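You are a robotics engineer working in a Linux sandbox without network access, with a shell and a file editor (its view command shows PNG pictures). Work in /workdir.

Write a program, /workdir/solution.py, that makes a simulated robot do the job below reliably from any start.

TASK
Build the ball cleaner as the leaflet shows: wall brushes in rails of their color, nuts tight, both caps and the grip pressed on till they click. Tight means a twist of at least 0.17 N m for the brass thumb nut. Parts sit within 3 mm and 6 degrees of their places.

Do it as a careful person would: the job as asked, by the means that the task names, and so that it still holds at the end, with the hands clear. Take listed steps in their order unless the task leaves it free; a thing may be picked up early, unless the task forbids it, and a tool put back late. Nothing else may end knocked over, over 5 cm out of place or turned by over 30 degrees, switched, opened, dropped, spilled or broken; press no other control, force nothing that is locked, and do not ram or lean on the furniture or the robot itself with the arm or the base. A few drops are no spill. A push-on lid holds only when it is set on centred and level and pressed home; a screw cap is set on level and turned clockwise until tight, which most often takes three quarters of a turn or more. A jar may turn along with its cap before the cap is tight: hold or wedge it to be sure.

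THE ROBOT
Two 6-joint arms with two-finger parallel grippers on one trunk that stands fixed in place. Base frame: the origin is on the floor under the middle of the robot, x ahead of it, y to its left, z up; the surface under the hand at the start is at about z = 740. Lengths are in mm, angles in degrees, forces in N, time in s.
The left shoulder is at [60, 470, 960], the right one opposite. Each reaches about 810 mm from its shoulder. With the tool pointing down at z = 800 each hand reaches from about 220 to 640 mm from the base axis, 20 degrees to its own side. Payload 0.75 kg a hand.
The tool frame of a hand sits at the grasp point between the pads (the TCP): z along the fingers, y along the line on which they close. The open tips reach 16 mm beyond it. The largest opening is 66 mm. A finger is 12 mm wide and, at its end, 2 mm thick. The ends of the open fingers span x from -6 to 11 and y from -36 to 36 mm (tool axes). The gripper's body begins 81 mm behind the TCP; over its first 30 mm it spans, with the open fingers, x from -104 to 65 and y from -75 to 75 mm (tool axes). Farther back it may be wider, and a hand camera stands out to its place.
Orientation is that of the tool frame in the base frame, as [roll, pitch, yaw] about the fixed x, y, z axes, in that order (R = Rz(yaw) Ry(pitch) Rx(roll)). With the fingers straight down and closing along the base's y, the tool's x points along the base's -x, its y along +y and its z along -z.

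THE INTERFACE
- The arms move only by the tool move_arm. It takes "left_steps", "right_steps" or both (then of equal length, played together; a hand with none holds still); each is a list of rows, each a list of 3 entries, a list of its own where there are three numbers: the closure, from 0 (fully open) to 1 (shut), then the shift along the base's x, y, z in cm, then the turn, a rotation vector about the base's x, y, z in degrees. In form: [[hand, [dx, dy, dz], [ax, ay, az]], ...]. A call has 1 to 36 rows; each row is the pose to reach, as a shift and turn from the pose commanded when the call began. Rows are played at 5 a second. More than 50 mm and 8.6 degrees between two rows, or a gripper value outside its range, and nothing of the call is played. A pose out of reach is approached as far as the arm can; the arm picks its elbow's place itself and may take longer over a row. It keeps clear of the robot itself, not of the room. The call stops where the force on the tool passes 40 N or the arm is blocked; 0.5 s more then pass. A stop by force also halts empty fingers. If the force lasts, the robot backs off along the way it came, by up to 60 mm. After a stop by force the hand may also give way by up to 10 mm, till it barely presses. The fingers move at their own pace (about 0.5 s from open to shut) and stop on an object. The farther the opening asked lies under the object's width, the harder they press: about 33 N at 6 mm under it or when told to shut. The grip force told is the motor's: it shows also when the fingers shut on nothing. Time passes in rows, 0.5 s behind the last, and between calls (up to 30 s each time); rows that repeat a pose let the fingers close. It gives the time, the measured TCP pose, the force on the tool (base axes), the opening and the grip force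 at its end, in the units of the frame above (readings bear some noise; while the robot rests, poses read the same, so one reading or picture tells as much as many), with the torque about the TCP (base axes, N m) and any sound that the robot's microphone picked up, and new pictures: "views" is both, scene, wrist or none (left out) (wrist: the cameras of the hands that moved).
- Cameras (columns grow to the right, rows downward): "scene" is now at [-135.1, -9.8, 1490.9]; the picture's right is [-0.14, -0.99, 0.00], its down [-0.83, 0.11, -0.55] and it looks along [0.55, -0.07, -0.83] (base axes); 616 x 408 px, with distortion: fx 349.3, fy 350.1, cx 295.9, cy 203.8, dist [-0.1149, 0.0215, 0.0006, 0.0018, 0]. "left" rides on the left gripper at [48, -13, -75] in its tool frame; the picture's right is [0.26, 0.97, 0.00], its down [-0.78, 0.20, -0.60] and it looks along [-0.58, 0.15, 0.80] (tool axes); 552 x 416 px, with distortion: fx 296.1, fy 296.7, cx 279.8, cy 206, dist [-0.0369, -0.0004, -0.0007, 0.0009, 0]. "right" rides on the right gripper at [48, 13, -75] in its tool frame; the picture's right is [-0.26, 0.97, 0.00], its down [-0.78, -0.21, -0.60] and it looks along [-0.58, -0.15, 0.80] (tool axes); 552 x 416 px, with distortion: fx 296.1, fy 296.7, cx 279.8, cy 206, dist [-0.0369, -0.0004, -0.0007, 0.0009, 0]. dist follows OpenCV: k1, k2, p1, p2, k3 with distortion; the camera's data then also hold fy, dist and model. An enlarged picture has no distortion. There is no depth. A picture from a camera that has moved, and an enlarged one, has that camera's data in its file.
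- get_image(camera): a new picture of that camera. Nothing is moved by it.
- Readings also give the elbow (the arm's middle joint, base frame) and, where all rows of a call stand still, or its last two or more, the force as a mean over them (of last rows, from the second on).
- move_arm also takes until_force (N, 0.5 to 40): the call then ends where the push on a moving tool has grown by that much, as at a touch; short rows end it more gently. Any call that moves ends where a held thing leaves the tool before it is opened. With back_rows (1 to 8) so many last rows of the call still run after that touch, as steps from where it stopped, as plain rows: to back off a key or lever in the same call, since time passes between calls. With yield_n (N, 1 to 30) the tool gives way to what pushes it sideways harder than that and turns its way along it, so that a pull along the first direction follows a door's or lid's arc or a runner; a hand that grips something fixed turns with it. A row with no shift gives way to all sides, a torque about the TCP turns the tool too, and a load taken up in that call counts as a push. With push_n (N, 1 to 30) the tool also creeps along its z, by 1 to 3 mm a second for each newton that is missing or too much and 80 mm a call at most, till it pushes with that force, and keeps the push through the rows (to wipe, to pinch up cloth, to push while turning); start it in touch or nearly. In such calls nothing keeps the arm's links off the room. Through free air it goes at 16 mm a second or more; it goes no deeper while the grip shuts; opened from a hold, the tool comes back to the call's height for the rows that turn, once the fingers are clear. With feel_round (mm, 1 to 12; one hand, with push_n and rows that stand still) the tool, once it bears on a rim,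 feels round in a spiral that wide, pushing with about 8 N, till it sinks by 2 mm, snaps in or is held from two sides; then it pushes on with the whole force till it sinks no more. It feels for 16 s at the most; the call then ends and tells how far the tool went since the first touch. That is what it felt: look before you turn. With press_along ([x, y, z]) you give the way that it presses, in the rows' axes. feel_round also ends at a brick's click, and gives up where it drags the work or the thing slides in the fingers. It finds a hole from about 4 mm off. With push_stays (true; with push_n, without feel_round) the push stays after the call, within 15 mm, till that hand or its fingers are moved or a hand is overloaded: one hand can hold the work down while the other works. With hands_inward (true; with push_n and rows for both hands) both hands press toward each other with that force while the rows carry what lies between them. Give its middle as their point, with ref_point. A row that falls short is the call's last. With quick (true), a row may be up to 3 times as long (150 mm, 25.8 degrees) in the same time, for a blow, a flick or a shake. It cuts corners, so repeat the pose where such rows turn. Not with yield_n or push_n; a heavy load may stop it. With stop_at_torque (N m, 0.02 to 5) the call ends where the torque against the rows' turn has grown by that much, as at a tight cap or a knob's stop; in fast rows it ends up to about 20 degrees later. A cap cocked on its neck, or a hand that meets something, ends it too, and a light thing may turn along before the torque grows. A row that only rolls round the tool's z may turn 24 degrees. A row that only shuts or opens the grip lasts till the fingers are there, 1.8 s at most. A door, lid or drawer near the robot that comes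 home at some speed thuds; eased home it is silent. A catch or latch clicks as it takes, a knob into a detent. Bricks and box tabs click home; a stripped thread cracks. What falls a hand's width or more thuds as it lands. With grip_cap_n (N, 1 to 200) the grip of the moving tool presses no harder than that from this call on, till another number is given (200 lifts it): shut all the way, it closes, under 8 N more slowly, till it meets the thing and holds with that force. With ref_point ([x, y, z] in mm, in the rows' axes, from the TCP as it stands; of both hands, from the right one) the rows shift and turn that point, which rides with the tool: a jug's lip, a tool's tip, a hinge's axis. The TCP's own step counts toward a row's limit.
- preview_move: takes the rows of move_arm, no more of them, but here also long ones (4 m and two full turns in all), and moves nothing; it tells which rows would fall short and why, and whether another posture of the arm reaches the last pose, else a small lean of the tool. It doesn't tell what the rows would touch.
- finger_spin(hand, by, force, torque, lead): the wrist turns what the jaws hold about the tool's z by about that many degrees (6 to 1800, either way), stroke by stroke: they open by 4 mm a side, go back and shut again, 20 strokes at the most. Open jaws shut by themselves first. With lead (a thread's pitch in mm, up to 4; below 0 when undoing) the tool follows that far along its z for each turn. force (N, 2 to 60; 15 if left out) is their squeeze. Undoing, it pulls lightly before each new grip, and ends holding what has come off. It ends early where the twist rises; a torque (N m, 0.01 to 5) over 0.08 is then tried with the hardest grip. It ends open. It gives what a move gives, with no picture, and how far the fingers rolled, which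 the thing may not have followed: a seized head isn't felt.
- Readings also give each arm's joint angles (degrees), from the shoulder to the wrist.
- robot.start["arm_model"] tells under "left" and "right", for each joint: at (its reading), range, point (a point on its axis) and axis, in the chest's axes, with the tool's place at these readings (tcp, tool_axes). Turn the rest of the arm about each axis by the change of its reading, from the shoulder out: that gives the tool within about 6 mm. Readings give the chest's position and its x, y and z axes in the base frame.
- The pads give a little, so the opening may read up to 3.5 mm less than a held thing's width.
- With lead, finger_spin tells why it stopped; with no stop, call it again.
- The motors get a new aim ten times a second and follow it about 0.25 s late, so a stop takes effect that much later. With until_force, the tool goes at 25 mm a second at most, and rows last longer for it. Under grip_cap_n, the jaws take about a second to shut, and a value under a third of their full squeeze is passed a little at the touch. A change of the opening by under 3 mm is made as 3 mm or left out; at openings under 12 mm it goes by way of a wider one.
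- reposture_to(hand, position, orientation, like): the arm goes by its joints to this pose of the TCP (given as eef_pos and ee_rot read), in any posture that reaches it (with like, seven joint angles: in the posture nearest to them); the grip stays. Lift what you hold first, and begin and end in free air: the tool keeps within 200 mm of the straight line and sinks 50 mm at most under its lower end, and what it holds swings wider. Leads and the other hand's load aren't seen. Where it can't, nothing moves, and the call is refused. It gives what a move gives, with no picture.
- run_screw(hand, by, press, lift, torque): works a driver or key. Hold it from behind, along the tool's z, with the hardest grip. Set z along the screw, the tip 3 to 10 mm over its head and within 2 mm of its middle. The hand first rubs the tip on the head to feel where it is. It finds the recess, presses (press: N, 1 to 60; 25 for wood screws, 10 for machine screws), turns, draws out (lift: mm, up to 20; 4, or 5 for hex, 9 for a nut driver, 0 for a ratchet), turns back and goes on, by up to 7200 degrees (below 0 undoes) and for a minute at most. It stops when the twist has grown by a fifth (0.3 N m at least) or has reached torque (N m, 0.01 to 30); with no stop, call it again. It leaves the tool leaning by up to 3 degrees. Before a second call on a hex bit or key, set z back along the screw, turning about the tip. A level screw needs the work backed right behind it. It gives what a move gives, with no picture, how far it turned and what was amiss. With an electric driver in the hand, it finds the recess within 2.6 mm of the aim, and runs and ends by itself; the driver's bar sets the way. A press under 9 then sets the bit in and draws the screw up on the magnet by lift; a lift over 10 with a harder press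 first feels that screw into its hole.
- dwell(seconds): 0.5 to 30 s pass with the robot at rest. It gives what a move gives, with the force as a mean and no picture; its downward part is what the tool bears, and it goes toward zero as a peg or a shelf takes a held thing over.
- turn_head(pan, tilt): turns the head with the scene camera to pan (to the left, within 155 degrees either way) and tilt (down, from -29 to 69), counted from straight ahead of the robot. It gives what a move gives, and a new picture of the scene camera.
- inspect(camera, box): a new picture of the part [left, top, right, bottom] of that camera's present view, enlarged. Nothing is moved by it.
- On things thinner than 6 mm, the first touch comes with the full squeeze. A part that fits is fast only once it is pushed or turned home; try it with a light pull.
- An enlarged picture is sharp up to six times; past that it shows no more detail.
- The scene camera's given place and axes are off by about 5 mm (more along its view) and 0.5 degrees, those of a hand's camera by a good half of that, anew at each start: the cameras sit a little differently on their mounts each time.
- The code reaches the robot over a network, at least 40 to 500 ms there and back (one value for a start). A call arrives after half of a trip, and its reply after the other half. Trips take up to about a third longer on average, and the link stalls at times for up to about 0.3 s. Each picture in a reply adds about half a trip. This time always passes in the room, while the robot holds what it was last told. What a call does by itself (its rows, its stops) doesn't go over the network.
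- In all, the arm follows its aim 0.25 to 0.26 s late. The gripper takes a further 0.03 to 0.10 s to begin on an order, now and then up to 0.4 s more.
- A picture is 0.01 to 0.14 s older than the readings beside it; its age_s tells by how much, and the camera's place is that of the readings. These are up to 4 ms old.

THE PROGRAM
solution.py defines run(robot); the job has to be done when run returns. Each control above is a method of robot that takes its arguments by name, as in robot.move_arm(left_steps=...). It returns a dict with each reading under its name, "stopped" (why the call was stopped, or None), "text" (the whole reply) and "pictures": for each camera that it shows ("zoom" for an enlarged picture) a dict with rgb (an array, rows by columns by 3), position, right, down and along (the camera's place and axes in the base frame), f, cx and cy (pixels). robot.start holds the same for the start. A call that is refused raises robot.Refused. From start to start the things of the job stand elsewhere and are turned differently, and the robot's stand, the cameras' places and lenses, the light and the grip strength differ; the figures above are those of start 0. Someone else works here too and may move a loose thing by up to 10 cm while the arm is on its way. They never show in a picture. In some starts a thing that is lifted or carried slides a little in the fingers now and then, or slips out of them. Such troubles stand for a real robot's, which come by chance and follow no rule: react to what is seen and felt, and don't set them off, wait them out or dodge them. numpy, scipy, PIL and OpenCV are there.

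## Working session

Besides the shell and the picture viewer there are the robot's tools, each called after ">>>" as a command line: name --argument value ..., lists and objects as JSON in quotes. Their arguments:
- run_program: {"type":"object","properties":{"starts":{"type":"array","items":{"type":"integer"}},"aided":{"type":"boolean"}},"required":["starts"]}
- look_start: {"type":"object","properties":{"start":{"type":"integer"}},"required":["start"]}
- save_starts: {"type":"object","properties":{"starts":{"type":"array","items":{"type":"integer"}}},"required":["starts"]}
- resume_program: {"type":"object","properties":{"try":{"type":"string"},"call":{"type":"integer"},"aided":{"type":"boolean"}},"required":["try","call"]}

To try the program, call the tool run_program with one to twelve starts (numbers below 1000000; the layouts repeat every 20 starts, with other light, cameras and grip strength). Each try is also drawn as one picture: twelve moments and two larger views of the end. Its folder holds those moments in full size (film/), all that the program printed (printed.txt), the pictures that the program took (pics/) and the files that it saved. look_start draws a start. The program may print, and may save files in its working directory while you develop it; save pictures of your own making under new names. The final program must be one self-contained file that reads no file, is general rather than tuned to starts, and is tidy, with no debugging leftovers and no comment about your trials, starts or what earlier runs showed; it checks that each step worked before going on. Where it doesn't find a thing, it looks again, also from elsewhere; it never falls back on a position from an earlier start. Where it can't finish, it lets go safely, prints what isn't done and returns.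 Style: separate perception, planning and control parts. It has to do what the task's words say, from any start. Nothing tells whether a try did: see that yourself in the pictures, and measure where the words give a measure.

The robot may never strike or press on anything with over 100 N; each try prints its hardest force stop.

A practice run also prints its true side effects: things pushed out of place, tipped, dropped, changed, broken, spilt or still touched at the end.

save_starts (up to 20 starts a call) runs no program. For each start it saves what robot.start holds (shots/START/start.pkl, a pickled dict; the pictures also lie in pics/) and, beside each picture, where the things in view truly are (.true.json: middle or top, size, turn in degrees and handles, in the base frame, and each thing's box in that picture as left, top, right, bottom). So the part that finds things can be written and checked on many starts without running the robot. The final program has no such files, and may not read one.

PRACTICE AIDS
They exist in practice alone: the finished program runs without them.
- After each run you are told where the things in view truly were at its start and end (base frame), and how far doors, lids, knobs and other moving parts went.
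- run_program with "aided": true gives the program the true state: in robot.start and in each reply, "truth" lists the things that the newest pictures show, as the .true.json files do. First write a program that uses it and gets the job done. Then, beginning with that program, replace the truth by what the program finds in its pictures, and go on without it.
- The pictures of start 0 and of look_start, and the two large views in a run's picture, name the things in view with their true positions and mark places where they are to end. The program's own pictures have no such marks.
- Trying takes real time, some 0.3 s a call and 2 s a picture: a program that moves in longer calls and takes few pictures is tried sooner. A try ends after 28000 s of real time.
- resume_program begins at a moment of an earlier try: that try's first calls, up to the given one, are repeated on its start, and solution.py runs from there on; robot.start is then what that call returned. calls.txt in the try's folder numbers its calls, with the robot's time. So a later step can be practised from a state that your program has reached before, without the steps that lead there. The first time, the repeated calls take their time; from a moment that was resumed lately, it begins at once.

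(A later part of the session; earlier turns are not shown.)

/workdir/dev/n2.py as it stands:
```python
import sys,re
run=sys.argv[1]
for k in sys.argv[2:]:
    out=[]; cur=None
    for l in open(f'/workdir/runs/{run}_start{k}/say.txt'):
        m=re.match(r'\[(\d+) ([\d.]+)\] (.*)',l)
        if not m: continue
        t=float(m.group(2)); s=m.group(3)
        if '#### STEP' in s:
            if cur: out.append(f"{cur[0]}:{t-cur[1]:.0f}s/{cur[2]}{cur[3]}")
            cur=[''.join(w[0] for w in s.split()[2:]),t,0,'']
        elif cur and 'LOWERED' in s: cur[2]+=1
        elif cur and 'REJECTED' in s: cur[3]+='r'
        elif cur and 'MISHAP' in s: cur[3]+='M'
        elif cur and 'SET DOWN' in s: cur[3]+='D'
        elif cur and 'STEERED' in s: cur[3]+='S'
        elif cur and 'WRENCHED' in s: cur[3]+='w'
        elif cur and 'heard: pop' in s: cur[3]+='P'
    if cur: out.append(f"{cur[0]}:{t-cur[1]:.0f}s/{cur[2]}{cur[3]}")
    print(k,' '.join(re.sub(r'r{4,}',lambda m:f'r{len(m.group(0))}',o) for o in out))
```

>>> run_program --starts '[0,1,2,3,4,5,6,7,8,9,10,11]' --aided true

```text
start 0: the program ran to its end; ended at 1164 s after 640 calls; force stops 0; side effects: none; picture: runs/021_start0/film.png
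truly, at the start (base frame, mm): ball cleaner tub middle [515.0, 11.0, 791.0], turned -94.0 degrees; round floor brush middle [605.0, 362.0, 761.0], turned -90.0 degrees; red wall brush middle [460.0, 185.0, 779.0], turned -90.0 degrees; red wall brush middle [600.0, 185.0, 779.0], turned -90.0 degrees; blue wall brush middle [530.0, 185.0, 779.0], turned -90.0 degrees; blue wall brush middle [670.0, 185.0, 779.0], turned -90.0 degrees; paddle rotor middle [473.0, 291.0, 793.0], turned -30.0 degrees; seal ring middle [615.0, 362.0, 763.0], turned -90.0 degrees; teal bushing middle [472.0, 405.0, 758.0], turned -90.0 degrees; ball cleaner lid middle [615.0, -342.0, 769.0], turned -90.0 degrees; crank arm middle [465.0, -275.0, 767.0], turned -90.0 degrees; brass thumb nut middle [675.0, -155.0, 757.0], turned -90.0 degrees; brass thumb nut middle [610.0, -155.0, 757.0], turned -90.0 degrees; brass thumb nut middle [545.0, -155.0, 757.0], turned -90.0 degrees; green port cap middle [472.0, -168.0, 755.0], turned -90.0 degrees; black shaft cap middle [530.0, -218.0, 757.0], turned -90.0 degrees
truly, at the end (base frame, mm): ball cleaner tub middle [288.0, -39.0, 791.0], turned -87.0 degrees; paddle rotor middle [276.0, -41.0, 824.0], turned -86.0 degrees; seal ring middle [296.0, -39.0, 820.0], turned -87.0 degrees; teal bushing middle [286.0, -40.0, 833.0], turned -84.0 degrees; ball cleaner lid middle [296.0, -39.0, 831.0], turned -87.0 degrees; crank arm middle [287.0, -71.0, 864.0], turned -87.0 degrees; brass thumb nut middle [373.0, -34.0, 837.0], turned -135.0 degrees; brass thumb nut middle [260.0, -124.0, 837.0], turned -36.0 degrees; brass thumb nut middle [251.0, 42.0, 837.0], turned -98.0 degrees; green port cap middle [240.0, -42.0, 839.0], turned -66.0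 degrees; black shaft cap middle [286.0, -41.0, 868.0], turned -47.0 degrees; red crank grip middle [289.0, -105.0, 877.0], turned -45.0 degrees; cleaner brush board middle [568.0, 301.0, 752.0], turned -90.0 degrees; cleaner lid board middle [568.0, -281.0, 752.0], turned -90.0 degrees
The ball cleaner is built.
time 1163.3

start 1: the program ran to its end; ended at 1105 s after 637 calls; force stops 0; side effects: none; picture: runs/021_start1/film.png
truly, at the start (base frame, mm): ball cleaner tub middle [493.0, 20.0, 791.0], turned -96.0 degrees; round floor brush middle [605.0, 362.0, 761.0], turned -90.0 degrees; red wall brush middle [460.0, 185.0, 779.0], turned -90.0 degrees; red wall brush middle [600.0, 185.0, 779.0], turned -90.0 degrees; blue wall brush middle [530.0, 185.0, 779.0], turned -90.0 degrees; blue wall brush middle [670.0, 185.0, 779.0], turned -90.0 degrees; paddle rotor middle [473.0, 291.0, 793.0], turned -30.0 degrees; seal ring middle [615.0, 362.0, 763.0], turned -90.0 degrees; teal bushing middle [472.0, 405.0, 758.0], turned -90.0 degrees; ball cleaner lid middle [615.0, -342.0, 769.0], turned -90.0 degrees; crank arm middle [465.0, -275.0, 767.0], turned -90.0 degrees; brass thumb nut middle [675.0, -155.0, 757.0], turned -90.0 degrees; brass thumb nut middle [610.0, -155.0, 757.0], turned -90.0 degrees; brass thumb nut middle [545.0, -155.0, 757.0], turned -90.0 degrees; green port cap middle [472.0, -168.0, 755.0], turned -90.0 degrees; black shaft cap middle [530.0, -218.0, 757.0], turned -90.0 degrees
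truly, at the end (base frame, mm): ball cleaner tub middle [298.0, -40.0, 791.0], turned -88.0 degrees; paddle rotor middle [286.0, -41.0, 824.0], turned -87.0 degrees; seal ring middle [307.0, -40.0, 820.0], turned -88.0 degrees; teal bushing middle [296.0, -40.0, 833.0], turned -125.0 degrees; ball cleaner lid middle [306.0, -40.0, 831.0], turned -88.0 degrees; crank arm middle [297.0, -72.0, 865.0], turned -88.0 degrees; brass thumb nut middle [384.0, -38.0, 837.0], turned -57.0 degrees; brass thumb nut middle [268.0, -124.0, 837.0], turned -138.0 degrees; brass thumb nut middle [263.0, 41.0, 837.0], turned -82.0 degrees; green port cap middle [250.0, -41.0, 839.0], turned -68.0 degrees; black shaft cap middle [296.0, -42.0, 868.0], turned -46.0 degrees; red crank grip middle [299.0, -105.0, 877.0], turned -44.0 degrees; cleaner brush board middle [567.0, 302.0, 752.0], turned -90.0 degrees; cleaner lid board middle [566.0, -281.0, 752.0], turned -90.0 degrees
The ball cleaner is built.
time 1103.5

start 2: the program ran to its end; ended at 1010 s after 653 calls; force stops 0; side effects: none; picture: runs/021_start2/film.png
truly, at the start (base frame, mm): ball cleaner tub middle [500.0, -2.0, 791.0], turned -90.0 degrees; round floor brush middle [589.0, 373.0, 761.0], turned -89.0 degrees; red wall brush middle [448.0, 192.0, 779.0], turned -89.0 degrees; red wall brush middle [588.0, 196.0, 779.0], turned -89.0 degrees; blue wall brush middle [518.0, 194.0, 779.0], turned -89.0 degrees; blue wall brush middle [658.0, 198.0, 779.0], turned -89.0 degrees; paddle rotor middle [459.0, 299.0, 793.0], turned -29.0 degrees; seal ring middle [599.0, 373.0, 763.0], turned -89.0 degrees; teal bushing middle [455.0, 412.0, 758.0], turned -89.0 degrees; ball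 cleaner lid middle [615.0, -342.0, 769.0], turned -90.0 degrees; crank arm middle [465.0, -275.0, 767.0], turned -90.0 degrees; brass thumb nut middle [675.0, -155.0, 757.0], turned -90.0 degrees; brass thumb nut middle [610.0, -155.0, 757.0], turned -90.0 degrees; brass thumb nut middle [545.0, -155.0, 757.0], turned -90.0 degrees; green port cap middle [472.0, -168.0, 755.0], turned -90.0 degrees; black shaft cap middle [530.0, -218.0, 757.0], turned -90.0 degrees
truly, at the end (base frame, mm): ball cleaner tub middle [291.0, -40.0, 791.0], turned -85.0 degrees; paddle rotor middle [279.0, -42.0, 824.0], turned -87.0 degrees; seal ring middle [299.0, -39.0, 820.0], turned -85.0 degrees; teal bushing middle [289.0, -41.0, 833.0], turned 106.0 degrees; ball cleaner lid middle [299.0, -39.0, 831.0], turned -86.0 degrees; crank arm middle [291.0, -73.0, 864.0], turned -87.0 degrees; brass thumb nut middle [376.0, -33.0, 837.0], turned -156.0 degrees; brass thumb nut middle [265.0, -125.0, 837.0], turned -63.0 degrees; brass thumb nut middle [252.0, 40.0, 837.0], turned -96.0 degrees; green port cap middle [243.0, -43.0, 840.0], turned -68.0 degrees; black shaft cap middle [290.0, -43.0, 868.0], turned -42.0 degrees; red crank grip middle [293.0, -106.0, 876.0], turned -41.0 degrees; cleaner brush board middle [554.0, 310.0, 752.0], turned -89.0 degrees; cleaner lid board middle [564.0, -281.0, 752.0], turned -89.0 degrees
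Trouble: the floor brush slipped out of the fingers.
The ball cleaner is built.
time 1009.8

start 3: the program ran to its end; ended at 1133 s after 734 calls; force stops 0; side effects: none; picture: runs/021_start3/film.png
truly, at the start (base frame, mm): ball cleaner tub middle [478.0, 12.0, 791.0], turned -92.0 degrees; round floor brush middle [602.0, 363.0, 761.0], turned -90.0 degrees; red wall brush middle [458.0, 186.0, 779.0], turned -90.0 degrees; red wall brush middle [598.0, 186.0, 779.0], turned -90.0 degrees; blue wall brush middle [528.0, 186.0, 779.0], turned -90.0 degrees; blue wall brush middle [668.0, 186.0, 779.0], turned -90.0 degrees; paddle rotor middle [471.0, 292.0, 793.0], turned -30.0 degrees; seal ring middle [613.0, 363.0, 763.0], turned -90.0 degrees; teal bushing middle [469.0, 406.0, 758.0], turned -90.0 degrees; ball cleaner lid middle [615.0, -342.0, 769.0], turned -90.0 degrees; crank arm middle [465.0, -275.0, 767.0], turned -90.0 degrees; brass thumb nut middle [675.0, -155.0, 757.0], turned -90.0 degrees; brass thumb nut middle [610.0, -155.0, 757.0], turned -90.0 degrees; brass thumb nut middle [545.0, -155.0, 757.0], turned -90.0 degrees; green port cap middle [472.0, -168.0, 755.0], turned -90.0 degrees; black shaft cap middle [530.0, -218.0, 757.0], turned -90.0 degrees
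truly, at the end (base frame, mm): ball cleaner tub middle [301.0, -38.0, 791.0], turned -83.0 degrees; paddle rotor middle [289.0, -40.0, 824.0], turned -84.0 degrees; seal ring middle [309.0, -38.0, 820.0], turned -83.0 degrees; teal bushing middle [299.0, -39.0, 833.0], turned 96.0 degrees; ball cleaner lid middle [310.0, -37.0, 831.0], turned -83.0 degrees; crank arm middle [302.0, -70.0, 865.0], turned -84.0 degrees; brass thumb nut middle [386.0, -27.0, 837.0], turned -154.0 degrees; brass thumb nut middle [279.0, -124.0, 837.0], turned -145.0 degrees; brass thumb nut middle [258.0, 40.0, 837.0], turned -157.0 degrees; green port cap middle [254.0, -44.0, 839.0], turned -69.0 degrees; black shaft cap middle [299.0, -40.0, 868.0], turned -58.0 degrees; red crank grip middle [306.0, -103.0, 877.0], turned -62.0 degrees; cleaner brush board middle [567.0, 301.0, 752.0], turned -90.0 degrees; cleaner lid board middle [567.0, -281.0, 752.0], turned -90.0 degrees
Trouble: the port cap does not go in.
The ball cleaner is built.
time 1132.1

start 4: the program ran to its end; ended at 1171 s after 672 calls; force stops 0; side effects: none; picture: runs/021_start4/film.png
truly, at the start (base frame, mm): ball cleaner tub middle [488.0, -1.0, 791.0], turned -93.0 degrees; round floor brush middle [598.0, 347.0, 761.0], turned -91.0 degrees; red wall brush middle [451.0, 172.0, 779.0], turned -91.0 degrees; red wall brush middle [591.0, 170.0, 779.0], turned -91.0 degrees; blue wall brush middle [521.0, 171.0, 779.0], turned -91.0 degrees; blue wall brush middle [661.0, 170.0, 779.0], turned -91.0 degrees; paddle rotor middle [465.0, 278.0, 793.0], turned -31.0 degrees; seal ring middle [608.0, 347.0, 763.0], turned -91.0 degrees; teal bushing middle [465.0, 392.0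, 758.0], turned -91.0 degrees; ball cleaner lid middle [615.0, -342.0, 769.0], turned -90.0 degrees; crank arm middle [465.0, -274.0, 767.0], turned -90.0 degrees; brass thumb nut middle [675.0, -155.0, 757.0], turned -90.0 degrees; brass thumb nut middle [610.0, -155.0, 757.0], turned -90.0 degrees; brass thumb nut middle [545.0, -155.0, 757.0], turned -90.0 degrees; green port cap middle [472.0, -168.0, 755.0], turned -90.0 degrees; black shaft cap middle [530.0, -218.0, 757.0], turned -90.0 degrees
truly, at the end (base frame, mm): ball cleaner tub middle [297.0, -37.0, 791.0], turned -81.0 degrees; paddle rotor middle [285.0, -40.0, 824.0], turned -81.0 degrees; seal ring middle [306.0, -36.0, 820.0], turned -81.0 degrees; teal bushing middle [295.0, -38.0, 833.0], turned -114.0 degrees; ball cleaner lid middle [305.0, -35.0, 831.0], turned -81.0 degrees; crank arm middle [299.0, -69.0, 865.0], turned -82.0 degrees; brass thumb nut middle [382.0, -23.0, 837.0], turned -152.0 degrees; brass thumb nut middle [279.0, -124.0, 837.0], turned -70.0 degrees; brass thumb nut middle [252.0, 39.0, 837.0], turned -169.0 degrees; green port cap middle [250.0, -44.0, 839.0], turned -61.0 degrees; black shaft cap middle [296.0, -39.0, 868.0], turned -43.0 degrees; red crank grip middle [304.0, -102.0, 877.0], turned -61.0 degrees; cleaner lid board middle [568.0, -281.0, 752.0], turned -90.0 degrees; cleaner brush board middle [560.0, 287.0, 752.0], turned -91.0 degrees
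The ball cleaner is built.
time 1170.3

start 5: the program ran to its end; ended at 954 s after 630 calls; force stops 0; side effects: none; picture: runs/021_start5/film.png
truly, at the start (base frame, mm): ball cleaner tub middle [509.0, -1.0, 791.0], turned -93.0 degrees; round floor brush middle [605.0, 362.0, 761.0], turned -90.0 degrees; red wall brush middle [460.0, 185.0, 779.0], turned -90.0 degrees; red wall brush middle [600.0, 185.0, 779.0], turned -90.0 degrees; blue wall brush middle [530.0, 185.0, 779.0], turned -90.0 degrees; blue wall brush middle [670.0, 185.0, 779.0], turned -90.0 degrees; paddle rotor middle [473.0, 291.0, 793.0], turned -30.0 degrees; seal ring middle [615.0, 362.0, 763.0], turned -90.0 degrees; teal bushing middle [472.0, 405.0, 758.0], turned -90.0 degrees; ball cleaner lid middle [615.0, -342.0, 769.0], turned -90.0 degrees; crank arm middle [465.0, -275.0, 767.0], turned -90.0 degrees; brass thumb nut middle [675.0, -155.0, 757.0], turned -90.0 degrees; brass thumb nut middle [610.0, -155.0, 757.0], turned -90.0 degrees; brass thumb nut middle [545.0, -155.0, 757.0], turned -90.0 degrees; green port cap middle [472.0, -168.0, 755.0], turned -90.0 degrees; black shaft cap middle [530.0, -218.0, 757.0], turned -90.0 degrees
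truly, at the end (base frame, mm): ball cleaner tub middle [296.0, -41.0, 791.0], turned -88.0 degrees; paddle rotor middle [285.0, -42.0, 824.0], turned -87.0 degrees; seal ring middle [305.0, -41.0, 820.0], turned -88.0 degrees; teal bushing middle [295.0, -41.0, 833.0], turned -121.0 degrees; ball cleaner lid middle [305.0, -40.0, 831.0], turned -88.0 degrees; crank arm middle [297.0, -73.0, 865.0], turned -87.0 degrees; brass thumb nut middle [382.0, -38.0, 837.0], turned -136.0 degrees; brass thumb nut middle [267.0, -125.0, 837.0], turned -37.0 degrees; brass thumb nut middle [261.0, 40.0, 837.0], turned 8.0 degrees; green port cap middle [249.0, -42.0, 839.0], turned -67.0 degrees; black shaft cap middle [296.0, -43.0, 868.0], turned -48.0 degrees; red crank grip middle [298.0, -106.0, 877.0], turned -34.0 degrees; cleaner brush board middle [566.0, 301.0, 752.0], turned -90.0 degrees; cleaner lid board middle [567.0, -282.0, 752.0], turned -90.0 degrees
The ball cleaner is built.
time 952.9

start 6: the program ran to its end; ended at 987 s after 628 calls; force stops 0; side effects: none; picture: runs/021_start6/film.png
truly, at the start (base frame, mm): ball cleaner tub middle [519.0, 9.0, 791.0], turned -90.0 degrees; round floor brush middle [605.0, 362.0, 761.0], turned -90.0 degrees; red wall brush middle [460.0, 185.0, 779.0], turned -90.0 degrees; red wall brush middle [600.0, 185.0, 779.0], turned -90.0 degrees; blue wall brush middle [530.0, 185.0, 779.0], turned -90.0 degrees; blue wall brush middle [670.0, 185.0, 779.0], turned -90.0 degrees; paddle rotor middle [473.0, 291.0, 793.0], turned -30.0 degrees; seal ring middle [615.0, 362.0, 763.0], turned -90.0 degrees; teal bushing middle [472.0, 405.0, 758.0], turned -90.0 degrees; ball cleaner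 lid middle [615.0, -342.0, 769.0], turned -90.0 degrees; crank arm middle [465.0, -275.0, 767.0], turned -90.0 degrees; brass thumb nut middle [675.0, -155.0, 757.0], turned -90.0 degrees; brass thumb nut middle [610.0, -155.0, 757.0], turned -90.0 degrees; brass thumb nut middle [545.0, -155.0, 757.0], turned -90.0 degrees; green port cap middle [472.0, -168.0, 755.0], turned -90.0 degrees; black shaft cap middle [530.0, -218.0, 757.0], turned -90.0 degrees
truly, at the end (base frame, mm): ball cleaner tub middle [292.0, -21.0, 791.0], turned -84.0 degrees; paddle rotor middle [279.0, -23.0, 824.0], turned -83.0 degrees; seal ring middle [300.0, -21.0, 820.0], turned -84.0 degrees; teal bushing middle [290.0, -22.0, 833.0], turned -102.0 degrees; ball cleaner lid middle [300.0, -20.0, 831.0], turned -84.0 degrees; crank arm middle [293.0, -53.0, 865.0], turned -83.0 degrees; brass thumb nut middle [377.0, -12.0, 837.0], turned -49.0 degrees; brass thumb nut middle [268.0, -107.0, 837.0], turned -134.0 degrees; brass thumb nut middle [251.0, 58.0, 837.0], turned -96.0 degrees; green port cap middle [244.0, -25.0, 839.0], turned -64.0 degrees; black shaft cap middle [290.0, -23.0, 868.0], turned -48.0 degrees; red crank grip middle [297.0, -86.0, 877.0], turned -34.0 degrees; cleaner brush board middle [566.0, 303.0, 752.0], turned -90.0 degrees; cleaner lid board middle [568.0, -280.0, 752.0], turned -90.0 degrees
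Stopped: no hand can reach the grip.
time 985.5

start 7: the program ran to its end; ended at 1301 s after 816 calls; force stops 0; side effects: bw crank is still touched; picture: runs/021_start7/film.png
truly, at the start (base frame, mm): ball cleaner tub middle [519.0, 3.0, 791.0], turned -82.0 degrees; round floor brush middle [605.0, 362.0, 761.0], turned -90.0 degrees; red wall brush middle [460.0, 185.0, 779.0], turned -90.0 degrees; red wall brush middle [600.0, 185.0, 779.0], turned -90.0 degrees; blue wall brush middle [530.0, 185.0, 779.0], turned -90.0 degrees; blue wall brush middle [670.0, 185.0, 779.0], turned -90.0 degrees; paddle rotor middle [473.0, 291.0, 793.0], turned -30.0 degrees; seal ring middle [615.0, 362.0, 763.0], turned -90.0 degrees; teal bushing middle [472.0, 405.0, 758.0], turned -90.0 degrees; ball cleaner lid middle [615.0, -342.0, 769.0], turned -90.0 degrees; crank arm middle [465.0, -275.0, 767.0], turned -90.0 degrees; brass thumb nut middle [675.0, -155.0, 757.0], turned -90.0 degrees; brass thumb nut middle [610.0, -155.0, 757.0], turned -90.0 degrees; brass thumb nut middle [545.0, -155.0, 757.0], turned -90.0 degrees; green port cap middle [472.0, -168.0, 755.0], turned -90.0 degrees; black shaft cap middle [530.0, -218.0, 757.0], turned -90.0 degrees
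truly, at the end (base frame, mm): ball cleaner tub middle [285.0, -37.0, 791.0], turned -85.0 degrees; paddle rotor middle [272.0, -37.0, 824.0], turned -88.0 degrees; seal ring middle [294.0, -37.0, 820.0], turned -85.0 degrees; teal bushing middle [283.0, -37.0, 832.0], turned 102.0 degrees; ball cleaner lid middle [293.0, -36.0, 831.0], turned -86.0 degrees; crank arm middle [283.0, -65.0, 870.0], turned -92.0 degrees; brass thumb nut middle [370.0, -30.0, 837.0], turned -12.0 degrees; brass thumb nut middle [260.0, -122.0, 837.0], turned -53.0 degrees; brass thumb nut middle [246.0, 43.0, 837.0], turned -94.0 degrees; green port cap middle [237.0, -40.0, 839.0], turned -65.0 degrees; black shaft cap middle [527.0, -219.0, 757.0], turned -90.0 degrees; red crank grip middle [467.0, -391.0, 769.0], turned -90.0 degrees; cleaner lid board middle [567.0, -281.0, 752.0], turned -90.0 degrees; cleaner brush board middle [569.0, 301.0, 752.0], turned -90.0 degrees
Trouble: the crank does not go in.
Trouble: the crank does not go in.
Trouble: the crank does not go in.
Trouble: the crank does not go in.

start 8: the program ran to its end; ended at 1016 s after 612 calls; force stops 0; side effects: none; picture: runs/021_start8/film.png
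truly, at the start (base frame, mm): ball cleaner tub middle [530.0, 9.0, 791.0], turned -89.0 degrees; round floor brush middle [605.0, 362.0, 761.0], turned -90.0 degrees; red wall brush middle [460.0, 185.0, 779.0], turned -90.0 degrees; red wall brush middle [600.0, 185.0, 779.0], turned -90.0 degrees; blue wall brush middle [530.0, 185.0, 779.0], turned -90.0 degrees; blue wall brush middle [670.0, 185.0, 779.0], turned -90.0 degrees; paddle rotor middle [473.0, 291.0, 793.0], turned -30.0 degrees; seal ring middle [615.0, 362.0, 763.0], turned -90.0 degrees; teal bushing middle [472.0, 405.0, 758.0], turned -90.0 degrees; ball cleaner lid middle [615.0, -342.0, 769.0], turned -90.0 degrees; crank arm middle [465.0, -275.0, 767.0], turned -90.0 degrees; brass thumb nut middle [675.0, -155.0, 757.0], turned -90.0 degrees; brass thumb nut middle [610.0, -155.0, 757.0], turned -90.0 degrees; brass thumb nut middle [545.0, -155.0, 757.0], turned -90.0 degrees; green port cap middle [472.0, -168.0, 755.0], turned -90.0 degrees; black shaft cap middle [530.0, -218.0, 757.0], turned -90.0 degrees
truly, at the end (base frame, mm): ball cleaner tub middle [300.0, -40.0, 791.0], turned -85.0 degrees; paddle rotor middle [289.0, -41.0, 824.0], turned -86.0 degrees; seal ring middle [309.0, -39.0, 820.0], turned -85.0 degrees; teal bushing middle [299.0, -40.0, 833.0], turned -123.0 degrees; ball cleaner lid middle [309.0, -39.0, 831.0], turned -85.0 degrees; crank arm middle [301.0, -72.0, 864.0], turned -86.0 degrees; brass thumb nut middle [386.0, -32.0, 837.0], turned -155.0 degrees; brass thumb nut middle [275.0, -125.0, 837.0], turned -55.0 degrees; brass thumb nut middle [261.0, 40.0, 837.0], turned -55.0 degrees; green port cap middle [253.0, -43.0, 839.0], turned -65.0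 degrees; black shaft cap middle [299.0, -42.0, 868.0], turned -45.0 degrees; red crank grip middle [304.0, -105.0, 877.0], turned -27.0 degrees; cleaner brush board middle [565.0, 301.0, 752.0], turned -91.0 degrees; cleaner lid board middle [567.0, -281.0, 752.0], turned -90.0 degrees
The ball cleaner is built.
time 1014.8

start 9: the program ran to its end; ended at 1009 s after 660 calls; force stops 0; side effects: none; picture: runs/021_start9/film.png
truly, at the start (base frame, mm): ball cleaner tub middle [479.0, 21.0, 791.0], turned -90.0 degrees; round floor brush middle [605.0, 362.0, 761.0], turned -90.0 degrees; red wall brush middle [460.0, 185.0, 779.0], turned -90.0 degrees; red wall brush middle [600.0, 185.0, 779.0], turned -90.0 degrees; blue wall brush middle [530.0, 185.0, 779.0], turned -90.0 degrees; blue wall brush middle [670.0, 185.0, 779.0], turned -90.0 degrees; paddle rotor middle [473.0, 291.0, 793.0], turned -30.0 degrees; seal ring middle [615.0, 362.0, 763.0], turned -90.0 degrees; teal bushing middle [472.0, 405.0, 758.0], turned -90.0 degrees; ball cleaner lid middle [615.0, -342.0, 769.0], turned -90.0 degrees; crank arm middle [465.0, -275.0, 767.0], turned -90.0 degrees; brass thumb nut middle [675.0, -155.0, 757.0], turned -90.0 degrees; brass thumb nut middle [610.0, -155.0, 757.0], turned -90.0 degrees; brass thumb nut middle [545.0, -155.0, 757.0], turned -90.0 degrees; green port cap middle [472.0, -168.0, 755.0], turned -90.0 degrees; black shaft cap middle [530.0, -218.0, 757.0], turned -90.0 degrees
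truly, at the end (base frame, mm): ball cleaner tub middle [292.0, -33.0, 791.0], turned -84.0 degrees; paddle rotor middle [280.0, -35.0, 824.0], turned -83.0 degrees; seal ring middle [300.0, -32.0, 820.0], turned -84.0 degrees; teal bushing middle [290.0, -33.0, 833.0], turned -121.0 degrees; ball cleaner lid middle [300.0, -32.0, 831.0], turned -84.0 degrees; crank arm middle [294.0, -64.0, 865.0], turned -83.0 degrees; brass thumb nut middle [377.0, -24.0, 837.0], turned -143.0 degrees; brass thumb nut middle [267.0, -118.0, 837.0], turned -131.0 degrees; brass thumb nut middle [251.0, 47.0, 837.0], turned 16.0 degrees; green port cap middle [244.0, -37.0, 839.0], turned -63.0 degrees; black shaft cap middle [290.0, -35.0, 868.0], turned -45.0 degrees; red crank grip middle [298.0, -97.0, 877.0], turned -39.0 degrees; cleaner brush board middle [566.0, 301.0, 752.0], turned -90.0 degrees; cleaner lid board middle [569.0, -281.0, 752.0], turned -90.0 degrees
The ball cleaner is built.
time 1007.5

start 10: the program ran to its end; ended at 1028 s after 650 calls; force stops 0; side effects: none; picture: runs/021_start10/film.png
truly, at the start (base frame, mm): ball cleaner tub middle [543.0, 1.0, 791.0], turned -87.0 degrees; round floor brush middle [598.0, 347.0, 761.0], turned -92.0 degrees; red wall brush middle [447.0, 174.0, 779.0], turned -92.0 degrees; red wall brush middle [587.0, 170.0, 779.0], turned -92.0 degrees; blue wall brush middle [517.0, 172.0, 779.0], turned -92.0 degrees; blue wall brush middle [657.0, 168.0, 779.0], turned -92.0 degrees; paddle rotor middle [463.0, 280.0, 793.0], turned -32.0 degrees; seal ring middle [608.0, 347.0, 763.0], turned -92.0 degrees; teal bushing middle [466.0, 394.0, 758.0], turned -92.0 degrees; ball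 cleaner lid middle [615.0, -342.0, 769.0], turned -90.0 degrees; crank arm middle [465.0, -275.0, 767.0], turned -90.0 degrees; brass thumb nut middle [675.0, -155.0, 757.0], turned -90.0 degrees; brass thumb nut middle [610.0, -155.0, 757.0], turned -90.0 degrees; brass thumb nut middle [545.0, -155.0, 757.0], turned -90.0 degrees; green port cap middle [472.0, -168.0, 755.0], turned -90.0 degrees; black shaft cap middle [530.0, -218.0, 757.0], turned -90.0 degrees
truly, at the end (base frame, mm): ball cleaner tub middle [283.0, -41.0, 791.0], turned -88.0 degrees; paddle rotor middle [271.0, -42.0, 824.0], turned -86.0 degrees; seal ring middle [291.0, -41.0, 820.0], turned -88.0 degrees; teal bushing middle [281.0, -41.0, 833.0], turned -104.0 degrees; ball cleaner lid middle [292.0, -40.0, 831.0], turned -88.0 degrees; crank arm middle [283.0, -72.0, 865.0], turned -87.0 degrees; brass thumb nut middle [369.0, -38.0, 837.0], turned -36.0 degrees; brass thumb nut middle [254.0, -125.0, 837.0], turned -42.0 degrees; brass thumb nut middle [248.0, 41.0, 837.0], turned 16.0 degrees; green port cap middle [236.0, -42.0, 839.0], turned -87.0 degrees; black shaft cap middle [281.0, -42.0, 868.0], turned -46.0 degrees; red crank grip middle [285.0, -105.0, 877.0], turned -38.0 degrees; cleaner brush board middle [560.0, 287.0, 752.0], turned -92.0 degrees; cleaner lid board middle [568.0, -281.0, 752.0], turned -90.0 degrees
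The ball cleaner is built.
time 1027.1

start 11: the program ran to its end; ended at 1173 s after 646 calls; force stops 0; side effects: none; picture: runs/021_start11/film.png
truly, at the start (base frame, mm): ball cleaner tub middle [531.0, -4.0, 791.0], turned -91.0 degrees; round floor brush middle [589.0, 373.0, 761.0], turned -89.0 degrees; red wall brush middle [448.0, 193.0, 779.0], turned -89.0 degrees; red wall brush middle [588.0, 196.0, 779.0], turned -89.0 degrees; blue wall brush middle [518.0, 195.0, 779.0], turned -89.0 degrees; blue wall brush middle [658.0, 198.0, 779.0], turned -89.0 degrees; paddle rotor middle [459.0, 300.0, 793.0], turned -29.0 degrees; seal ring middle [599.0, 373.0, 763.0], turned -89.0 degrees; teal bushing middle [455.0, 414.0, 758.0], turned -89.0 degrees; ball cleaner lid middle [615.0, -342.0, 769.0], turned -90.0 degrees; crank arm middle [465.0, -274.0, 767.0], turned -90.0 degrees; brass thumb nut middle [675.0, -155.0, 757.0], turned -90.0 degrees; brass thumb nut middle [610.0, -155.0, 757.0], turned -90.0 degrees; brass thumb nut middle [545.0, -155.0, 757.0], turned -90.0 degrees; green port cap middle [472.0, -168.0, 755.0], turned -90.0 degrees; black shaft cap middle [530.0, -218.0, 757.0], turned -90.0 degrees
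truly, at the end (base frame, mm): ball cleaner tub middle [299.0, -33.0, 791.0], turned -85.0 degrees; paddle rotor middle [287.0, -34.0, 824.0], turned -86.0 degrees; seal ring middle [308.0, -32.0, 820.0], turned -85.0 degrees; teal bushing middle [297.0, -33.0, 832.0], turned -84.0 degrees; ball cleaner lid middle [308.0, -32.0, 831.0], turned -85.0 degrees; crank arm middle [491.0, -275.0, 759.0], turned -107.0 degrees; brass thumb nut middle [385.0, -26.0, 837.0], turned -54.0 degrees; brass thumb nut middle [273.0, -118.0, 837.0], turned -119.0 degrees; brass thumb nut middle [260.0, 47.0, 837.0], turned -110.0 degrees; green port cap middle [252.0, -36.0, 840.0], turned -65.0 degrees; black shaft cap middle [525.0, -226.0, 757.0], turned -89.0 degrees; red crank grip middle [470.0, -400.0, 769.0], turned -88.0 degrees; cleaner brush board middle [553.0, 312.0, 752.0], turned -89.0 degrees; cleaner lid board middle [567.0, -287.0, 752.0], turned -89.0 degrees
Trouble: the crank slipped out of the fingers.
Trouble: the crank slipped out of the fingers.
Stopped: no hand can bring the crank to its place.
Not done: the crank.
Not done: the grip.
Not done: the shaft cap.
time 1079.3
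```

```bash
cd /workdir && python3 dev/n1.py 021 0 1 2 3 4 5 6 7 8 9 10 11; python3 dev/n2.py 021 0 1 2 3 4 5 6 7 8 9 10 11
```

```text
0 sq 33.7 27 (z837) | 26 28 (z837) | 27 31 33 (z837)
1 sq 33.8 25 28 30 (z837) | 27 31 (z837) | 30 32 (z837)
2 sq 22.6 28 30 (z837) | 31 39 (z837) | 30 (z837)
3 sq 33.8 27 29 33 (z837) | 41 43 (z837) | 24 26 31 (z837)
4 sq 33.6 27 31 (z837) | 27 29 31 (z837) | 30 32 34 (z837)
5 sq 33.7 26 (z837) | 24 28 (z837) | 28 32 (z837)
6 sq 25.8 22 24 28 (z837) | 26 28 30 (z837) | 26 32 34 (z837)
7 sq 27.0 25 27 (z837) | 25 29 (z837) | 30 (z837)
8 sq 33.8 26 30 (z837) | 25 29 (z837) | 29 (z837)
9 sq 33.6 27 30 32 (z837) | 24 27 (z837) | 27 29 (z837)
10 sq 24.9 27 (z837) | 31 33 (z837) | 34 36 (z837)
11 sq 33.7 25 27 31 (z837) | 27 32 (z837) | 41 45 (z837)
0 fb:39s/1 rwb:37s/1 bwb:38s/1 rwb:31s/1 bwb:31s/1 r:32s/1 sr:40s/1 l:53s/4 n:164s/1rrw n:192s/1ww n:167s/1w pc:43s/1 b:44s/3 c:34s/1rr g:55s/1rS sc:74s/1r7S
1 fb:36s/1 rwb:47s/3 bwb:40s/1 rwb:31s/1 bwb:30s/1 r:29s/1 sr:39s/1 l:41s/3 n:160s/1w n:146s/1w n:185s/6w pc:46s/2 b:49s/4 c:34s/1r g:52s/1S sc:53s/2r7
2 fb:49s/1M rwb:30s/1 bwb:33s/1 rwb:26s/1 bwb:25s/1 r:26s/1 sr:30s/1 l:51s/6 n:150s/1w n:142s/1w n:136s/1w pc:25s/1 b:38s/2 c:34s/2r g:52s/2S sc:79s/1r7PS
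3 fb:36s/1 rwb:40s/1 bwb:37s/1 rwb:28s/1 bwb:28s/1 r:27s/1 sr:34s/1 l:31s/1 n:152s/2w n:150s/1w n:157s/2w pc:126s/19M b:55s/8 c:36s/2rr g:68s/5S sc:46s/1r7
4 fb:48s/2 rwb:37s/1 bwb:37s/1 rwb:34s/1 bwb:31s/1 r:57s/2D sr:38s/1 l:34s/1 n:165s/2r4w n:164s/1w n:170s/2w pc:39s/1 b:45s/2 c:37s/3rr g:62s/2rS sc:86s/4r9S
5 fb:32s/1 rwb:32s/1 bwb:32s/1 rwb:26s/1 bwb:23s/1 r:28s/1 sr:33s/1 l:35s/2 n:142s/2rrw n:134s/1w n:153s/2w pc:36s/1 b:40s/4 c:29s/1rr g:57s/6S sc:39s/1r8
6 fb:33s/1 rwb:35s/2 bwb:47s/4 rwb:29s/1 bwb:27s/1 r:27s/1 sr:30s/1 l:30s/1 n:145s/1rw n:138s/1w n:150s/1w pc:40s/1 b:35s/1 c:34s/2rr g:66s/1SS sc:40s/1r6
7 fb:40s/1 rwb:33s/1 bwb:39s/1 rwb:28s/1 bwb:27s/1 r:46s/4 sr:36s/1 l:36s/2 n:168s/1w n:149s/1w n:155s/2w pc:43s/1 b:40s/2 c:377s/83Mr4Mr4Mr4Mrrr
8 fb:35s/1 rwb:42s/3 bwb:37s/2 rwb:28s/1 bwb:28s/1 r:28s/1 sr:35s/1 l:40s/3 n:140s/1w n:143s/1w n:153s/2w pc:39s/1 b:44s/4r c:31s/1r g:51s/1S sc:42s/1r7
9 fb:51s/7 rwb:31s/1 bwb:32s/1 rwb:26s/1 bwb:26s/1 r:26s/1 sr:30s/1 l:50s/6 n:148s/1w n:137s/1w n:153s/2w pc:37s/1 b:48s/7 c:34s/2rr g:49s/1S sc:45s/1r6
10 fb:32s/1 rwb:35s/1 bwb:36s/1 rwb:28s/1 bwb:29s/1 r:26s/1 sr:36s/2 l:32s/1 n:156s/1w n:155s/2w n:158s/1w pc:38s/1 b:58s/10 c:30s/1r g:49s/1S sc:45s/1r7
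11 fb:56s/5 rwb:33s/1 bwb:43s/2 rwb:28s/1 bwb:26s/1 r:28s/1 sr:33s/1 l:35s/1 n:160s/2w n:152s/1w n:152s/2w pc:29s/2 b:37s/2 c:196s/0MMr5
```

View /workdir/runs/021_start0/film.png

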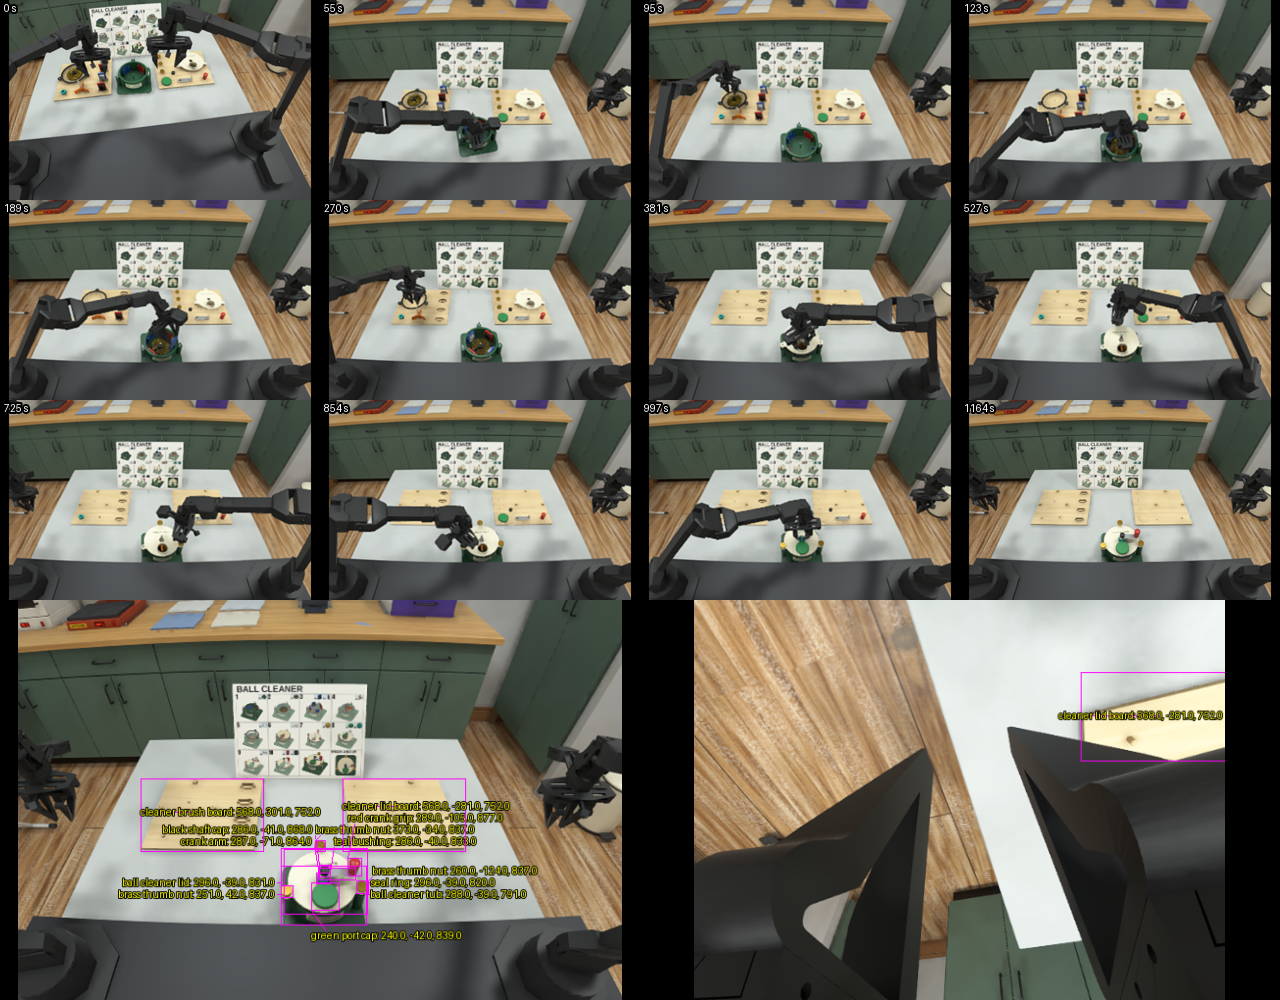

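```bash
cd /workdir && awk '/STEP crank/{f=1} f' runs/021_start7/say.txt | cut -c1-190 | head -90
```

```text
[521 924.2] ######## STEP crank
[521 924.2] ===== APPROACH crank right [  0. -16.   9.] yaw -90 lean 0 tilt 0 w 22.5 at [ 474. -246.  748.]
[522 931.2] move r by [ 132.4  273.3 -154.1] off [-3.6 -2.1 -4.8] Fz 1.2 w 40.0
[522 931.2] move l by [ 53.6 576.8  96.9] off [ 2.  -1.4  4.1] Fz 1.0 w 37.8
[523 931.2]   fit right board+ share 0.66 n 346 twist [ 1.8 -0.7  0.1  0.2  0.   1. ] 0.1s 
[523 931.2]   fit right crank share 0.68 n 191 twist [-0.  -0.1  0.  -0.1 -0.  -0.1] 0.1s 
[524 933.2] move r by [  1.5   1.3 -20.1] off [-0.1 -0.6  0.6] Fz 2.3 w 40.0
[525 933.2]   fit right board+ share 0.61 n 342 twist [ 0.2 -0.   0.6 -0.1  0.2  0.2] 0.1s 
[525 933.2]   fit right crank share 0.61 n 191 twist [-0.   0.2  0.4 -0.  -0.  -0. ] 0.1s 
[526 935.3] move r by [ -0.2   0.5 -26.1] off [3.  0.7 2.4] Fz 2.9 w 40.0
[527 936.4] move r by [-3.  -0.7 -2.4] off [0.9 0.2 0.3] Fz 1.8 w 40.0
[528 938.0] grip right 0 -> 21.6 25.8 [ 3.1 -0.3  5.1]
[529 939.5] move r by [ 0. -0. 28.] off [-0.5 -0.2 -0.4] Fz -4.9 w 21.6
[530 939.5]   fit right crank share 0.67 n 167 twist [ 0.5  0.   1.1 -0.2  0.2 -0.9] 0.1s 
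[530 939.5]   in hand [ 0.4 -0.   0.9 -0.2  0.1 -0.9]
[531 943.4] move r by [-178.1  209.3  122. ] off [ 0.2 -0.1 -0.2] Fz -2.0 w 21.6
[532 943.4]   fit right tub+ share 0.75 n 50 twist [-0.3  0.5  0.1  0.1  0.1 -0.8] 0.1s 
[532 943.4]   fit right rotor share 0.59 n 34 twist [-0.3  0.6  1.9 -0.5  0.8 -6.8] 0.0s 
[532 943.4]   fit right crank share 0.74 n 168 twist [-0.2  0.3  0.7  0.3  0.1  0.1] 0.1s 
[533 945.6] move r by [ -1.4   1.4 -24.5] off [1.9 0.8 0.9] Fz 2.8 w 21.6
[534 945.6]   fit right tub+ share 0.69 n 50 twist [-0.3 -0.4 -0.   0.2  0.2  0.2] 0.1s 
[534 945.6]   fit right rotor share 0.50 n 26 twist [-0.1  0.1  1.4  0.7 -0.5 -0.4] 0.0s 
[534 945.6]   fit right crank share 0.74 n 168 twist [ 0.   0.1  0.2  0.2  0.  -0.1] 0.1s 
[535 947.3] move r by [-2.9 -2.1 -4. ] off [0.6 1.7 0.2] Fz -0.8 w 21.6
[535 947.3]   before lower [ 0.5  1.7 21.3 -0.  -0.  -0.1] aside [0. 0.]
[536 948.6] move r by [-0.7 -1.8 -7. ] off [1.  1.6 2.3] Fz 8.2 w 21.6 C
[536 948.6]   LOWERED crank [ 1.   1.9 16.9] [ 0.7 -0.3 -0.1] F [1.8 5.6 8.2]
[537 949.9] move r by [-1.4 -2.2  6.8] off [-0.7 -0.8 -0.9] Fz -4.5 w 21.6
[538 951.0] move r by [ 0.7  0.7 -3.2] off [1.  1.3 2.2] Fz 0.7 w 21.6
[538 951.0]   before lower [ 0.5  0.8 21.9  0.6 -0.4 -0. ] aside [-0.5 -0.8]
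[539 952.4] move r by [-1.  -1.4 -6.7] off [0.6 0.2 0.7] Fz 2.1 w 21.6 C
[540 953.7] move r by [-0.7 -0.3 -6.9] off [ 0.6 -0.5  1.5] Fz 2.1 w 21.6 C
[541 955.1] move r by [-0.7  0.4 -7. ] off [1.4 2.2 6. ] Fz 10.2 w 21.6 C
[541 955.1]   LOWERED crank [0.9 1.7 9.5] [ 0.8 -0.5 -0. ] F [ 1.3  2.6 10.2]
[542 956.2] move r by [-0.8 -1.3  2.8] off [-1.2 -1.1 -1.6] Fz -1.0 w 21.6
[542 956.2]   before lower [-1.1 -1.2 10.3 -0.2  0.1 -0.1] aside [0. 0.]
[543 957.5] move r by [ 1.1  1.  -7.1] off [0.5 1.4 5.8] Fz 9.4 w 21.6 C
[543 957.5]   LOWERED crank [0.5 1.5 9.3] [ 0.5 -0.2 -0.2] F [-0.1 -1.3  9.4]
[544 958.8] move r by [-0.4 -1.3  2.7] off [-0.8 -0.4 -0.4] Fz -3.5 w 21.6
[545 958.8]   fit right tub+ share 0.67 n 48 twist [-0.4  0.3 -0.4  0.2  0.2  0.1] 0.1s 
[545 958.8]   fit right rotor share 0.69 n 22 twist [-0.3  0.   0.4  0.5 -0.2  0.2] 0.0s 
[545 958.8]   fit right crank share 0.74 n 166 twist [ 0.1  0.1  0.3  0.6  0.  -0. ] 0.1s 
[545 958.8]   before lower [-0.2 -0.1 11.8  0.1  0.1 -0.4] aside [0. 0.]
[546 961.0] move r by [ 0.2 -0.  -7. ] off [1.5 1.5 4.6] Fz 9.4 w 21.6 C
[546 961.0]   LOWERED crank [1.5 1.6 9.5] [ 0.4 -0.3 -0.2] F [2.2 3.2 9.4]
[547 962.1] move r by [-1.4 -1.4  2.7] off [ 0.  -0.7 -1. ] Fz -5.0 w 21.6
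[547 962.1]   before lower [ 0.1 -0.7 11.  -0.2  0.1 -0.1] aside [0. 0.]
[548 963.4] move r by [-0.1  0.6 -7.1] off [1.3 1.8 5.3] Fz 9.7 w 21.6 C
[548 963.4]   LOWERED crank [1.3 2.  9.6] [ 0.7 -0.3 -0.1] F [ 1.2 -0.2  9.7]
[549 964.6] move r by [-1.2 -1.7  2.8] off [-0.1 -0.8 -0.2] Fz -4.5 w 21.6
[549 964.6]   before lower [-0.  -0.8 11.9 -0.  -0.   0. ] aside [0. 0.]
[550 966.1] move r by [-0.   0.7 -7. ] off [1.4 1.7 4.4] Fz 8.0 w 21.6 C
[550 966.1]   LOWERED crank [1.4 1.9 9.5] [ 0.6 -0.4 -0. ] F [ 0.  -0.7  8. ]
[551 967.2] move r by [-1.3 -1.6  2.7] off [ 0.  -0.3 -0. ] Fz -4.6 w 21.6
[552 967.2]   fit right tub+ share 0.64 n 57 twist [ 0.4  0.5  0.2  0.1  0.1 -0.1] 0.1s 
[552 967.2]   fit right rotor share 0.49 n 21 twist [-0.1  0.1  0.8 -0.4 -0.4 -0.4] 0.0s 
[552 967.2]   fit right crank share 0.74 n 167 twist [ 0.   0.1  0.1  0.2 -0.   0. ] 0.1s 
[552 967.2]   before lower [ 0.1 -1.  11.   0.2  0.3  0.5] aside [0. 0.]
[553 969.2] move r by [-0.3  1.  -6.9] off [1.3 0.5 4.6] Fz 6.2 w 21.6 C
[553 969.2]   LOWERED crank [1.3 0.7 8.8] [ 0.4 -0.1 -0.1] F [ 0.2 -2.1  6.2]
[554 970.3] move r by [-1.2 -0.4  2.7] off [ 0.4 -1.   0.2] Fz -5.1 w 21.6
[554 970.3]   before lower [ 0.5 -1.1 11.4 -0.2 -0.1  0. ] aside [0. 0.]
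[555 971.6] move r by [-0.5  0.9 -7.1] off [1.2 0.6 4.3] Fz 7.3 w 21.6 C
[555 971.6]   LOWERED crank [1.2 0.8 8.8] [ 0.5 -0.2 -0. ] F [-1.1 -3.7  7.3]
[556 972.8] move r by [-1.2 -0.5  2.7] off [-0.4  0.  -0. ] Fz -2.5 w 21.6
[556 972.8]   before lower [-0.4 -0.  11.3 -0.1  0.2 -0.1] aside [0. 0.]
[557 974.1] move r by [ 0.3 -0.1 -7. ] off [1.1 2.  4.5] Fz 8.9 w 21.6 C
[557 974.1]   LOWERED crank [1.  2.2 9. ] [ 0.6 -0.1 -0. ] F [0.6 1.5 8.9]
[558 975.4] move r by [-1.1 -1.9  2.7] off [ 0.1 -0.   0.7] Fz -3.4 w 21.6
[559 975.4]   fit right tub+ share 0.68 n 47 twist [ 0.3 -0.2 -0.3  0.   0.2 -0.2] 0.1s 
[559 975.4]   fit right rotor share 0.63 n 21 twist [-0.1  0.2 -0.4  0.2  0.   0.3] 0.0s 
[559 975.4]   fit right crank share 0.75 n 166 twist [ 0.  0. -0.  0. -0.  0.] 0.1s 
[559 975.4]   before lower [-0.3  0.2 12.7 -0.1 -0.  -0.2] aside [0. 0.]
[560 977.3] move r by [ 0.3 -0.4 -7. ] off [0.6 2.3 3.6] Fz 6.0 w 21.6 C
[560 977.3]   LOWERED crank [0.5 2.5 9.6] [ 0.7 -0.3 -0. ] F [ 0.2 -0.9  6. ]
[561 978.5] move r by [-0.5 -2.2  2.8] off [-0.4  1.1  0.5] Fz -2.5 w 21.6
[561 978.5]   before lower [-0.5  1.1 12.6  0.1 -0.  -0. ] aside [0. 0.]
[562 979.8] move r by [ 0.4 -1.2 -6.9] off [0.7 2.3 3.5] Fz 7.8 w 21.6 C
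[562 979.8]   LOWERED crank [0.6 2.5 9.3] [ 0.6 -0.3  0. ] F [0.4 1.5 7.8]
[563 980.9] move r by [-0.6 -2.2  2.7] off [-0.3  0.4 -1.1] Fz -3.8 w 21.6
[563 980.9]   before lower [-0.3  0.4 10.7 -0.  -0.  -0. ] aside [0. 0.]
[564 982.3] move r by [ 0.3 -0.5 -7. ] off [1.  2.4 5.4] Fz 9.8 w 21.6 C
[564 982.3]   LOWERED crank [0.9 2.7 9.4] [ 0.8 -0.4  0. ] F [0.5 0.8 9.8]
[565 983.4] move r by [-0.9 -2.3  2.8] off [0.4 1.1 1.6] Fz -2.7 w 21.6
[566 983.4]   fit right tub+ share 0.69 n 50 twist [-0.3  0.2  0.   0.1  0.2 -0. ] 0.1s 
[566 983.4]   fit right rotor share 0.57 n 22 twist [ 0.   0.4 -0.1 -0.6 -0.3 -0.2] 0.0s 
[566 983.4]   fit right crank share 0.75 n 166 twist [-0.  -0.  -0.  -0.1  0.   0. ] 0.1s 
[566 983.4]   before lower [ 0.7  0.5 13.6  0.6  0.   0.3] aside [0. 0.]
[567 985.3] move r by [-0.9 -0.4 -6.8] off [1.4 0.4 2.7] Fz 4.9 w 21.6 C
[567 985.3]   LOWERED crank [1.3 0.5 9.4] [ 0.3 -0.3  0.2] F [ 1.1 -1.2  4.9]
```

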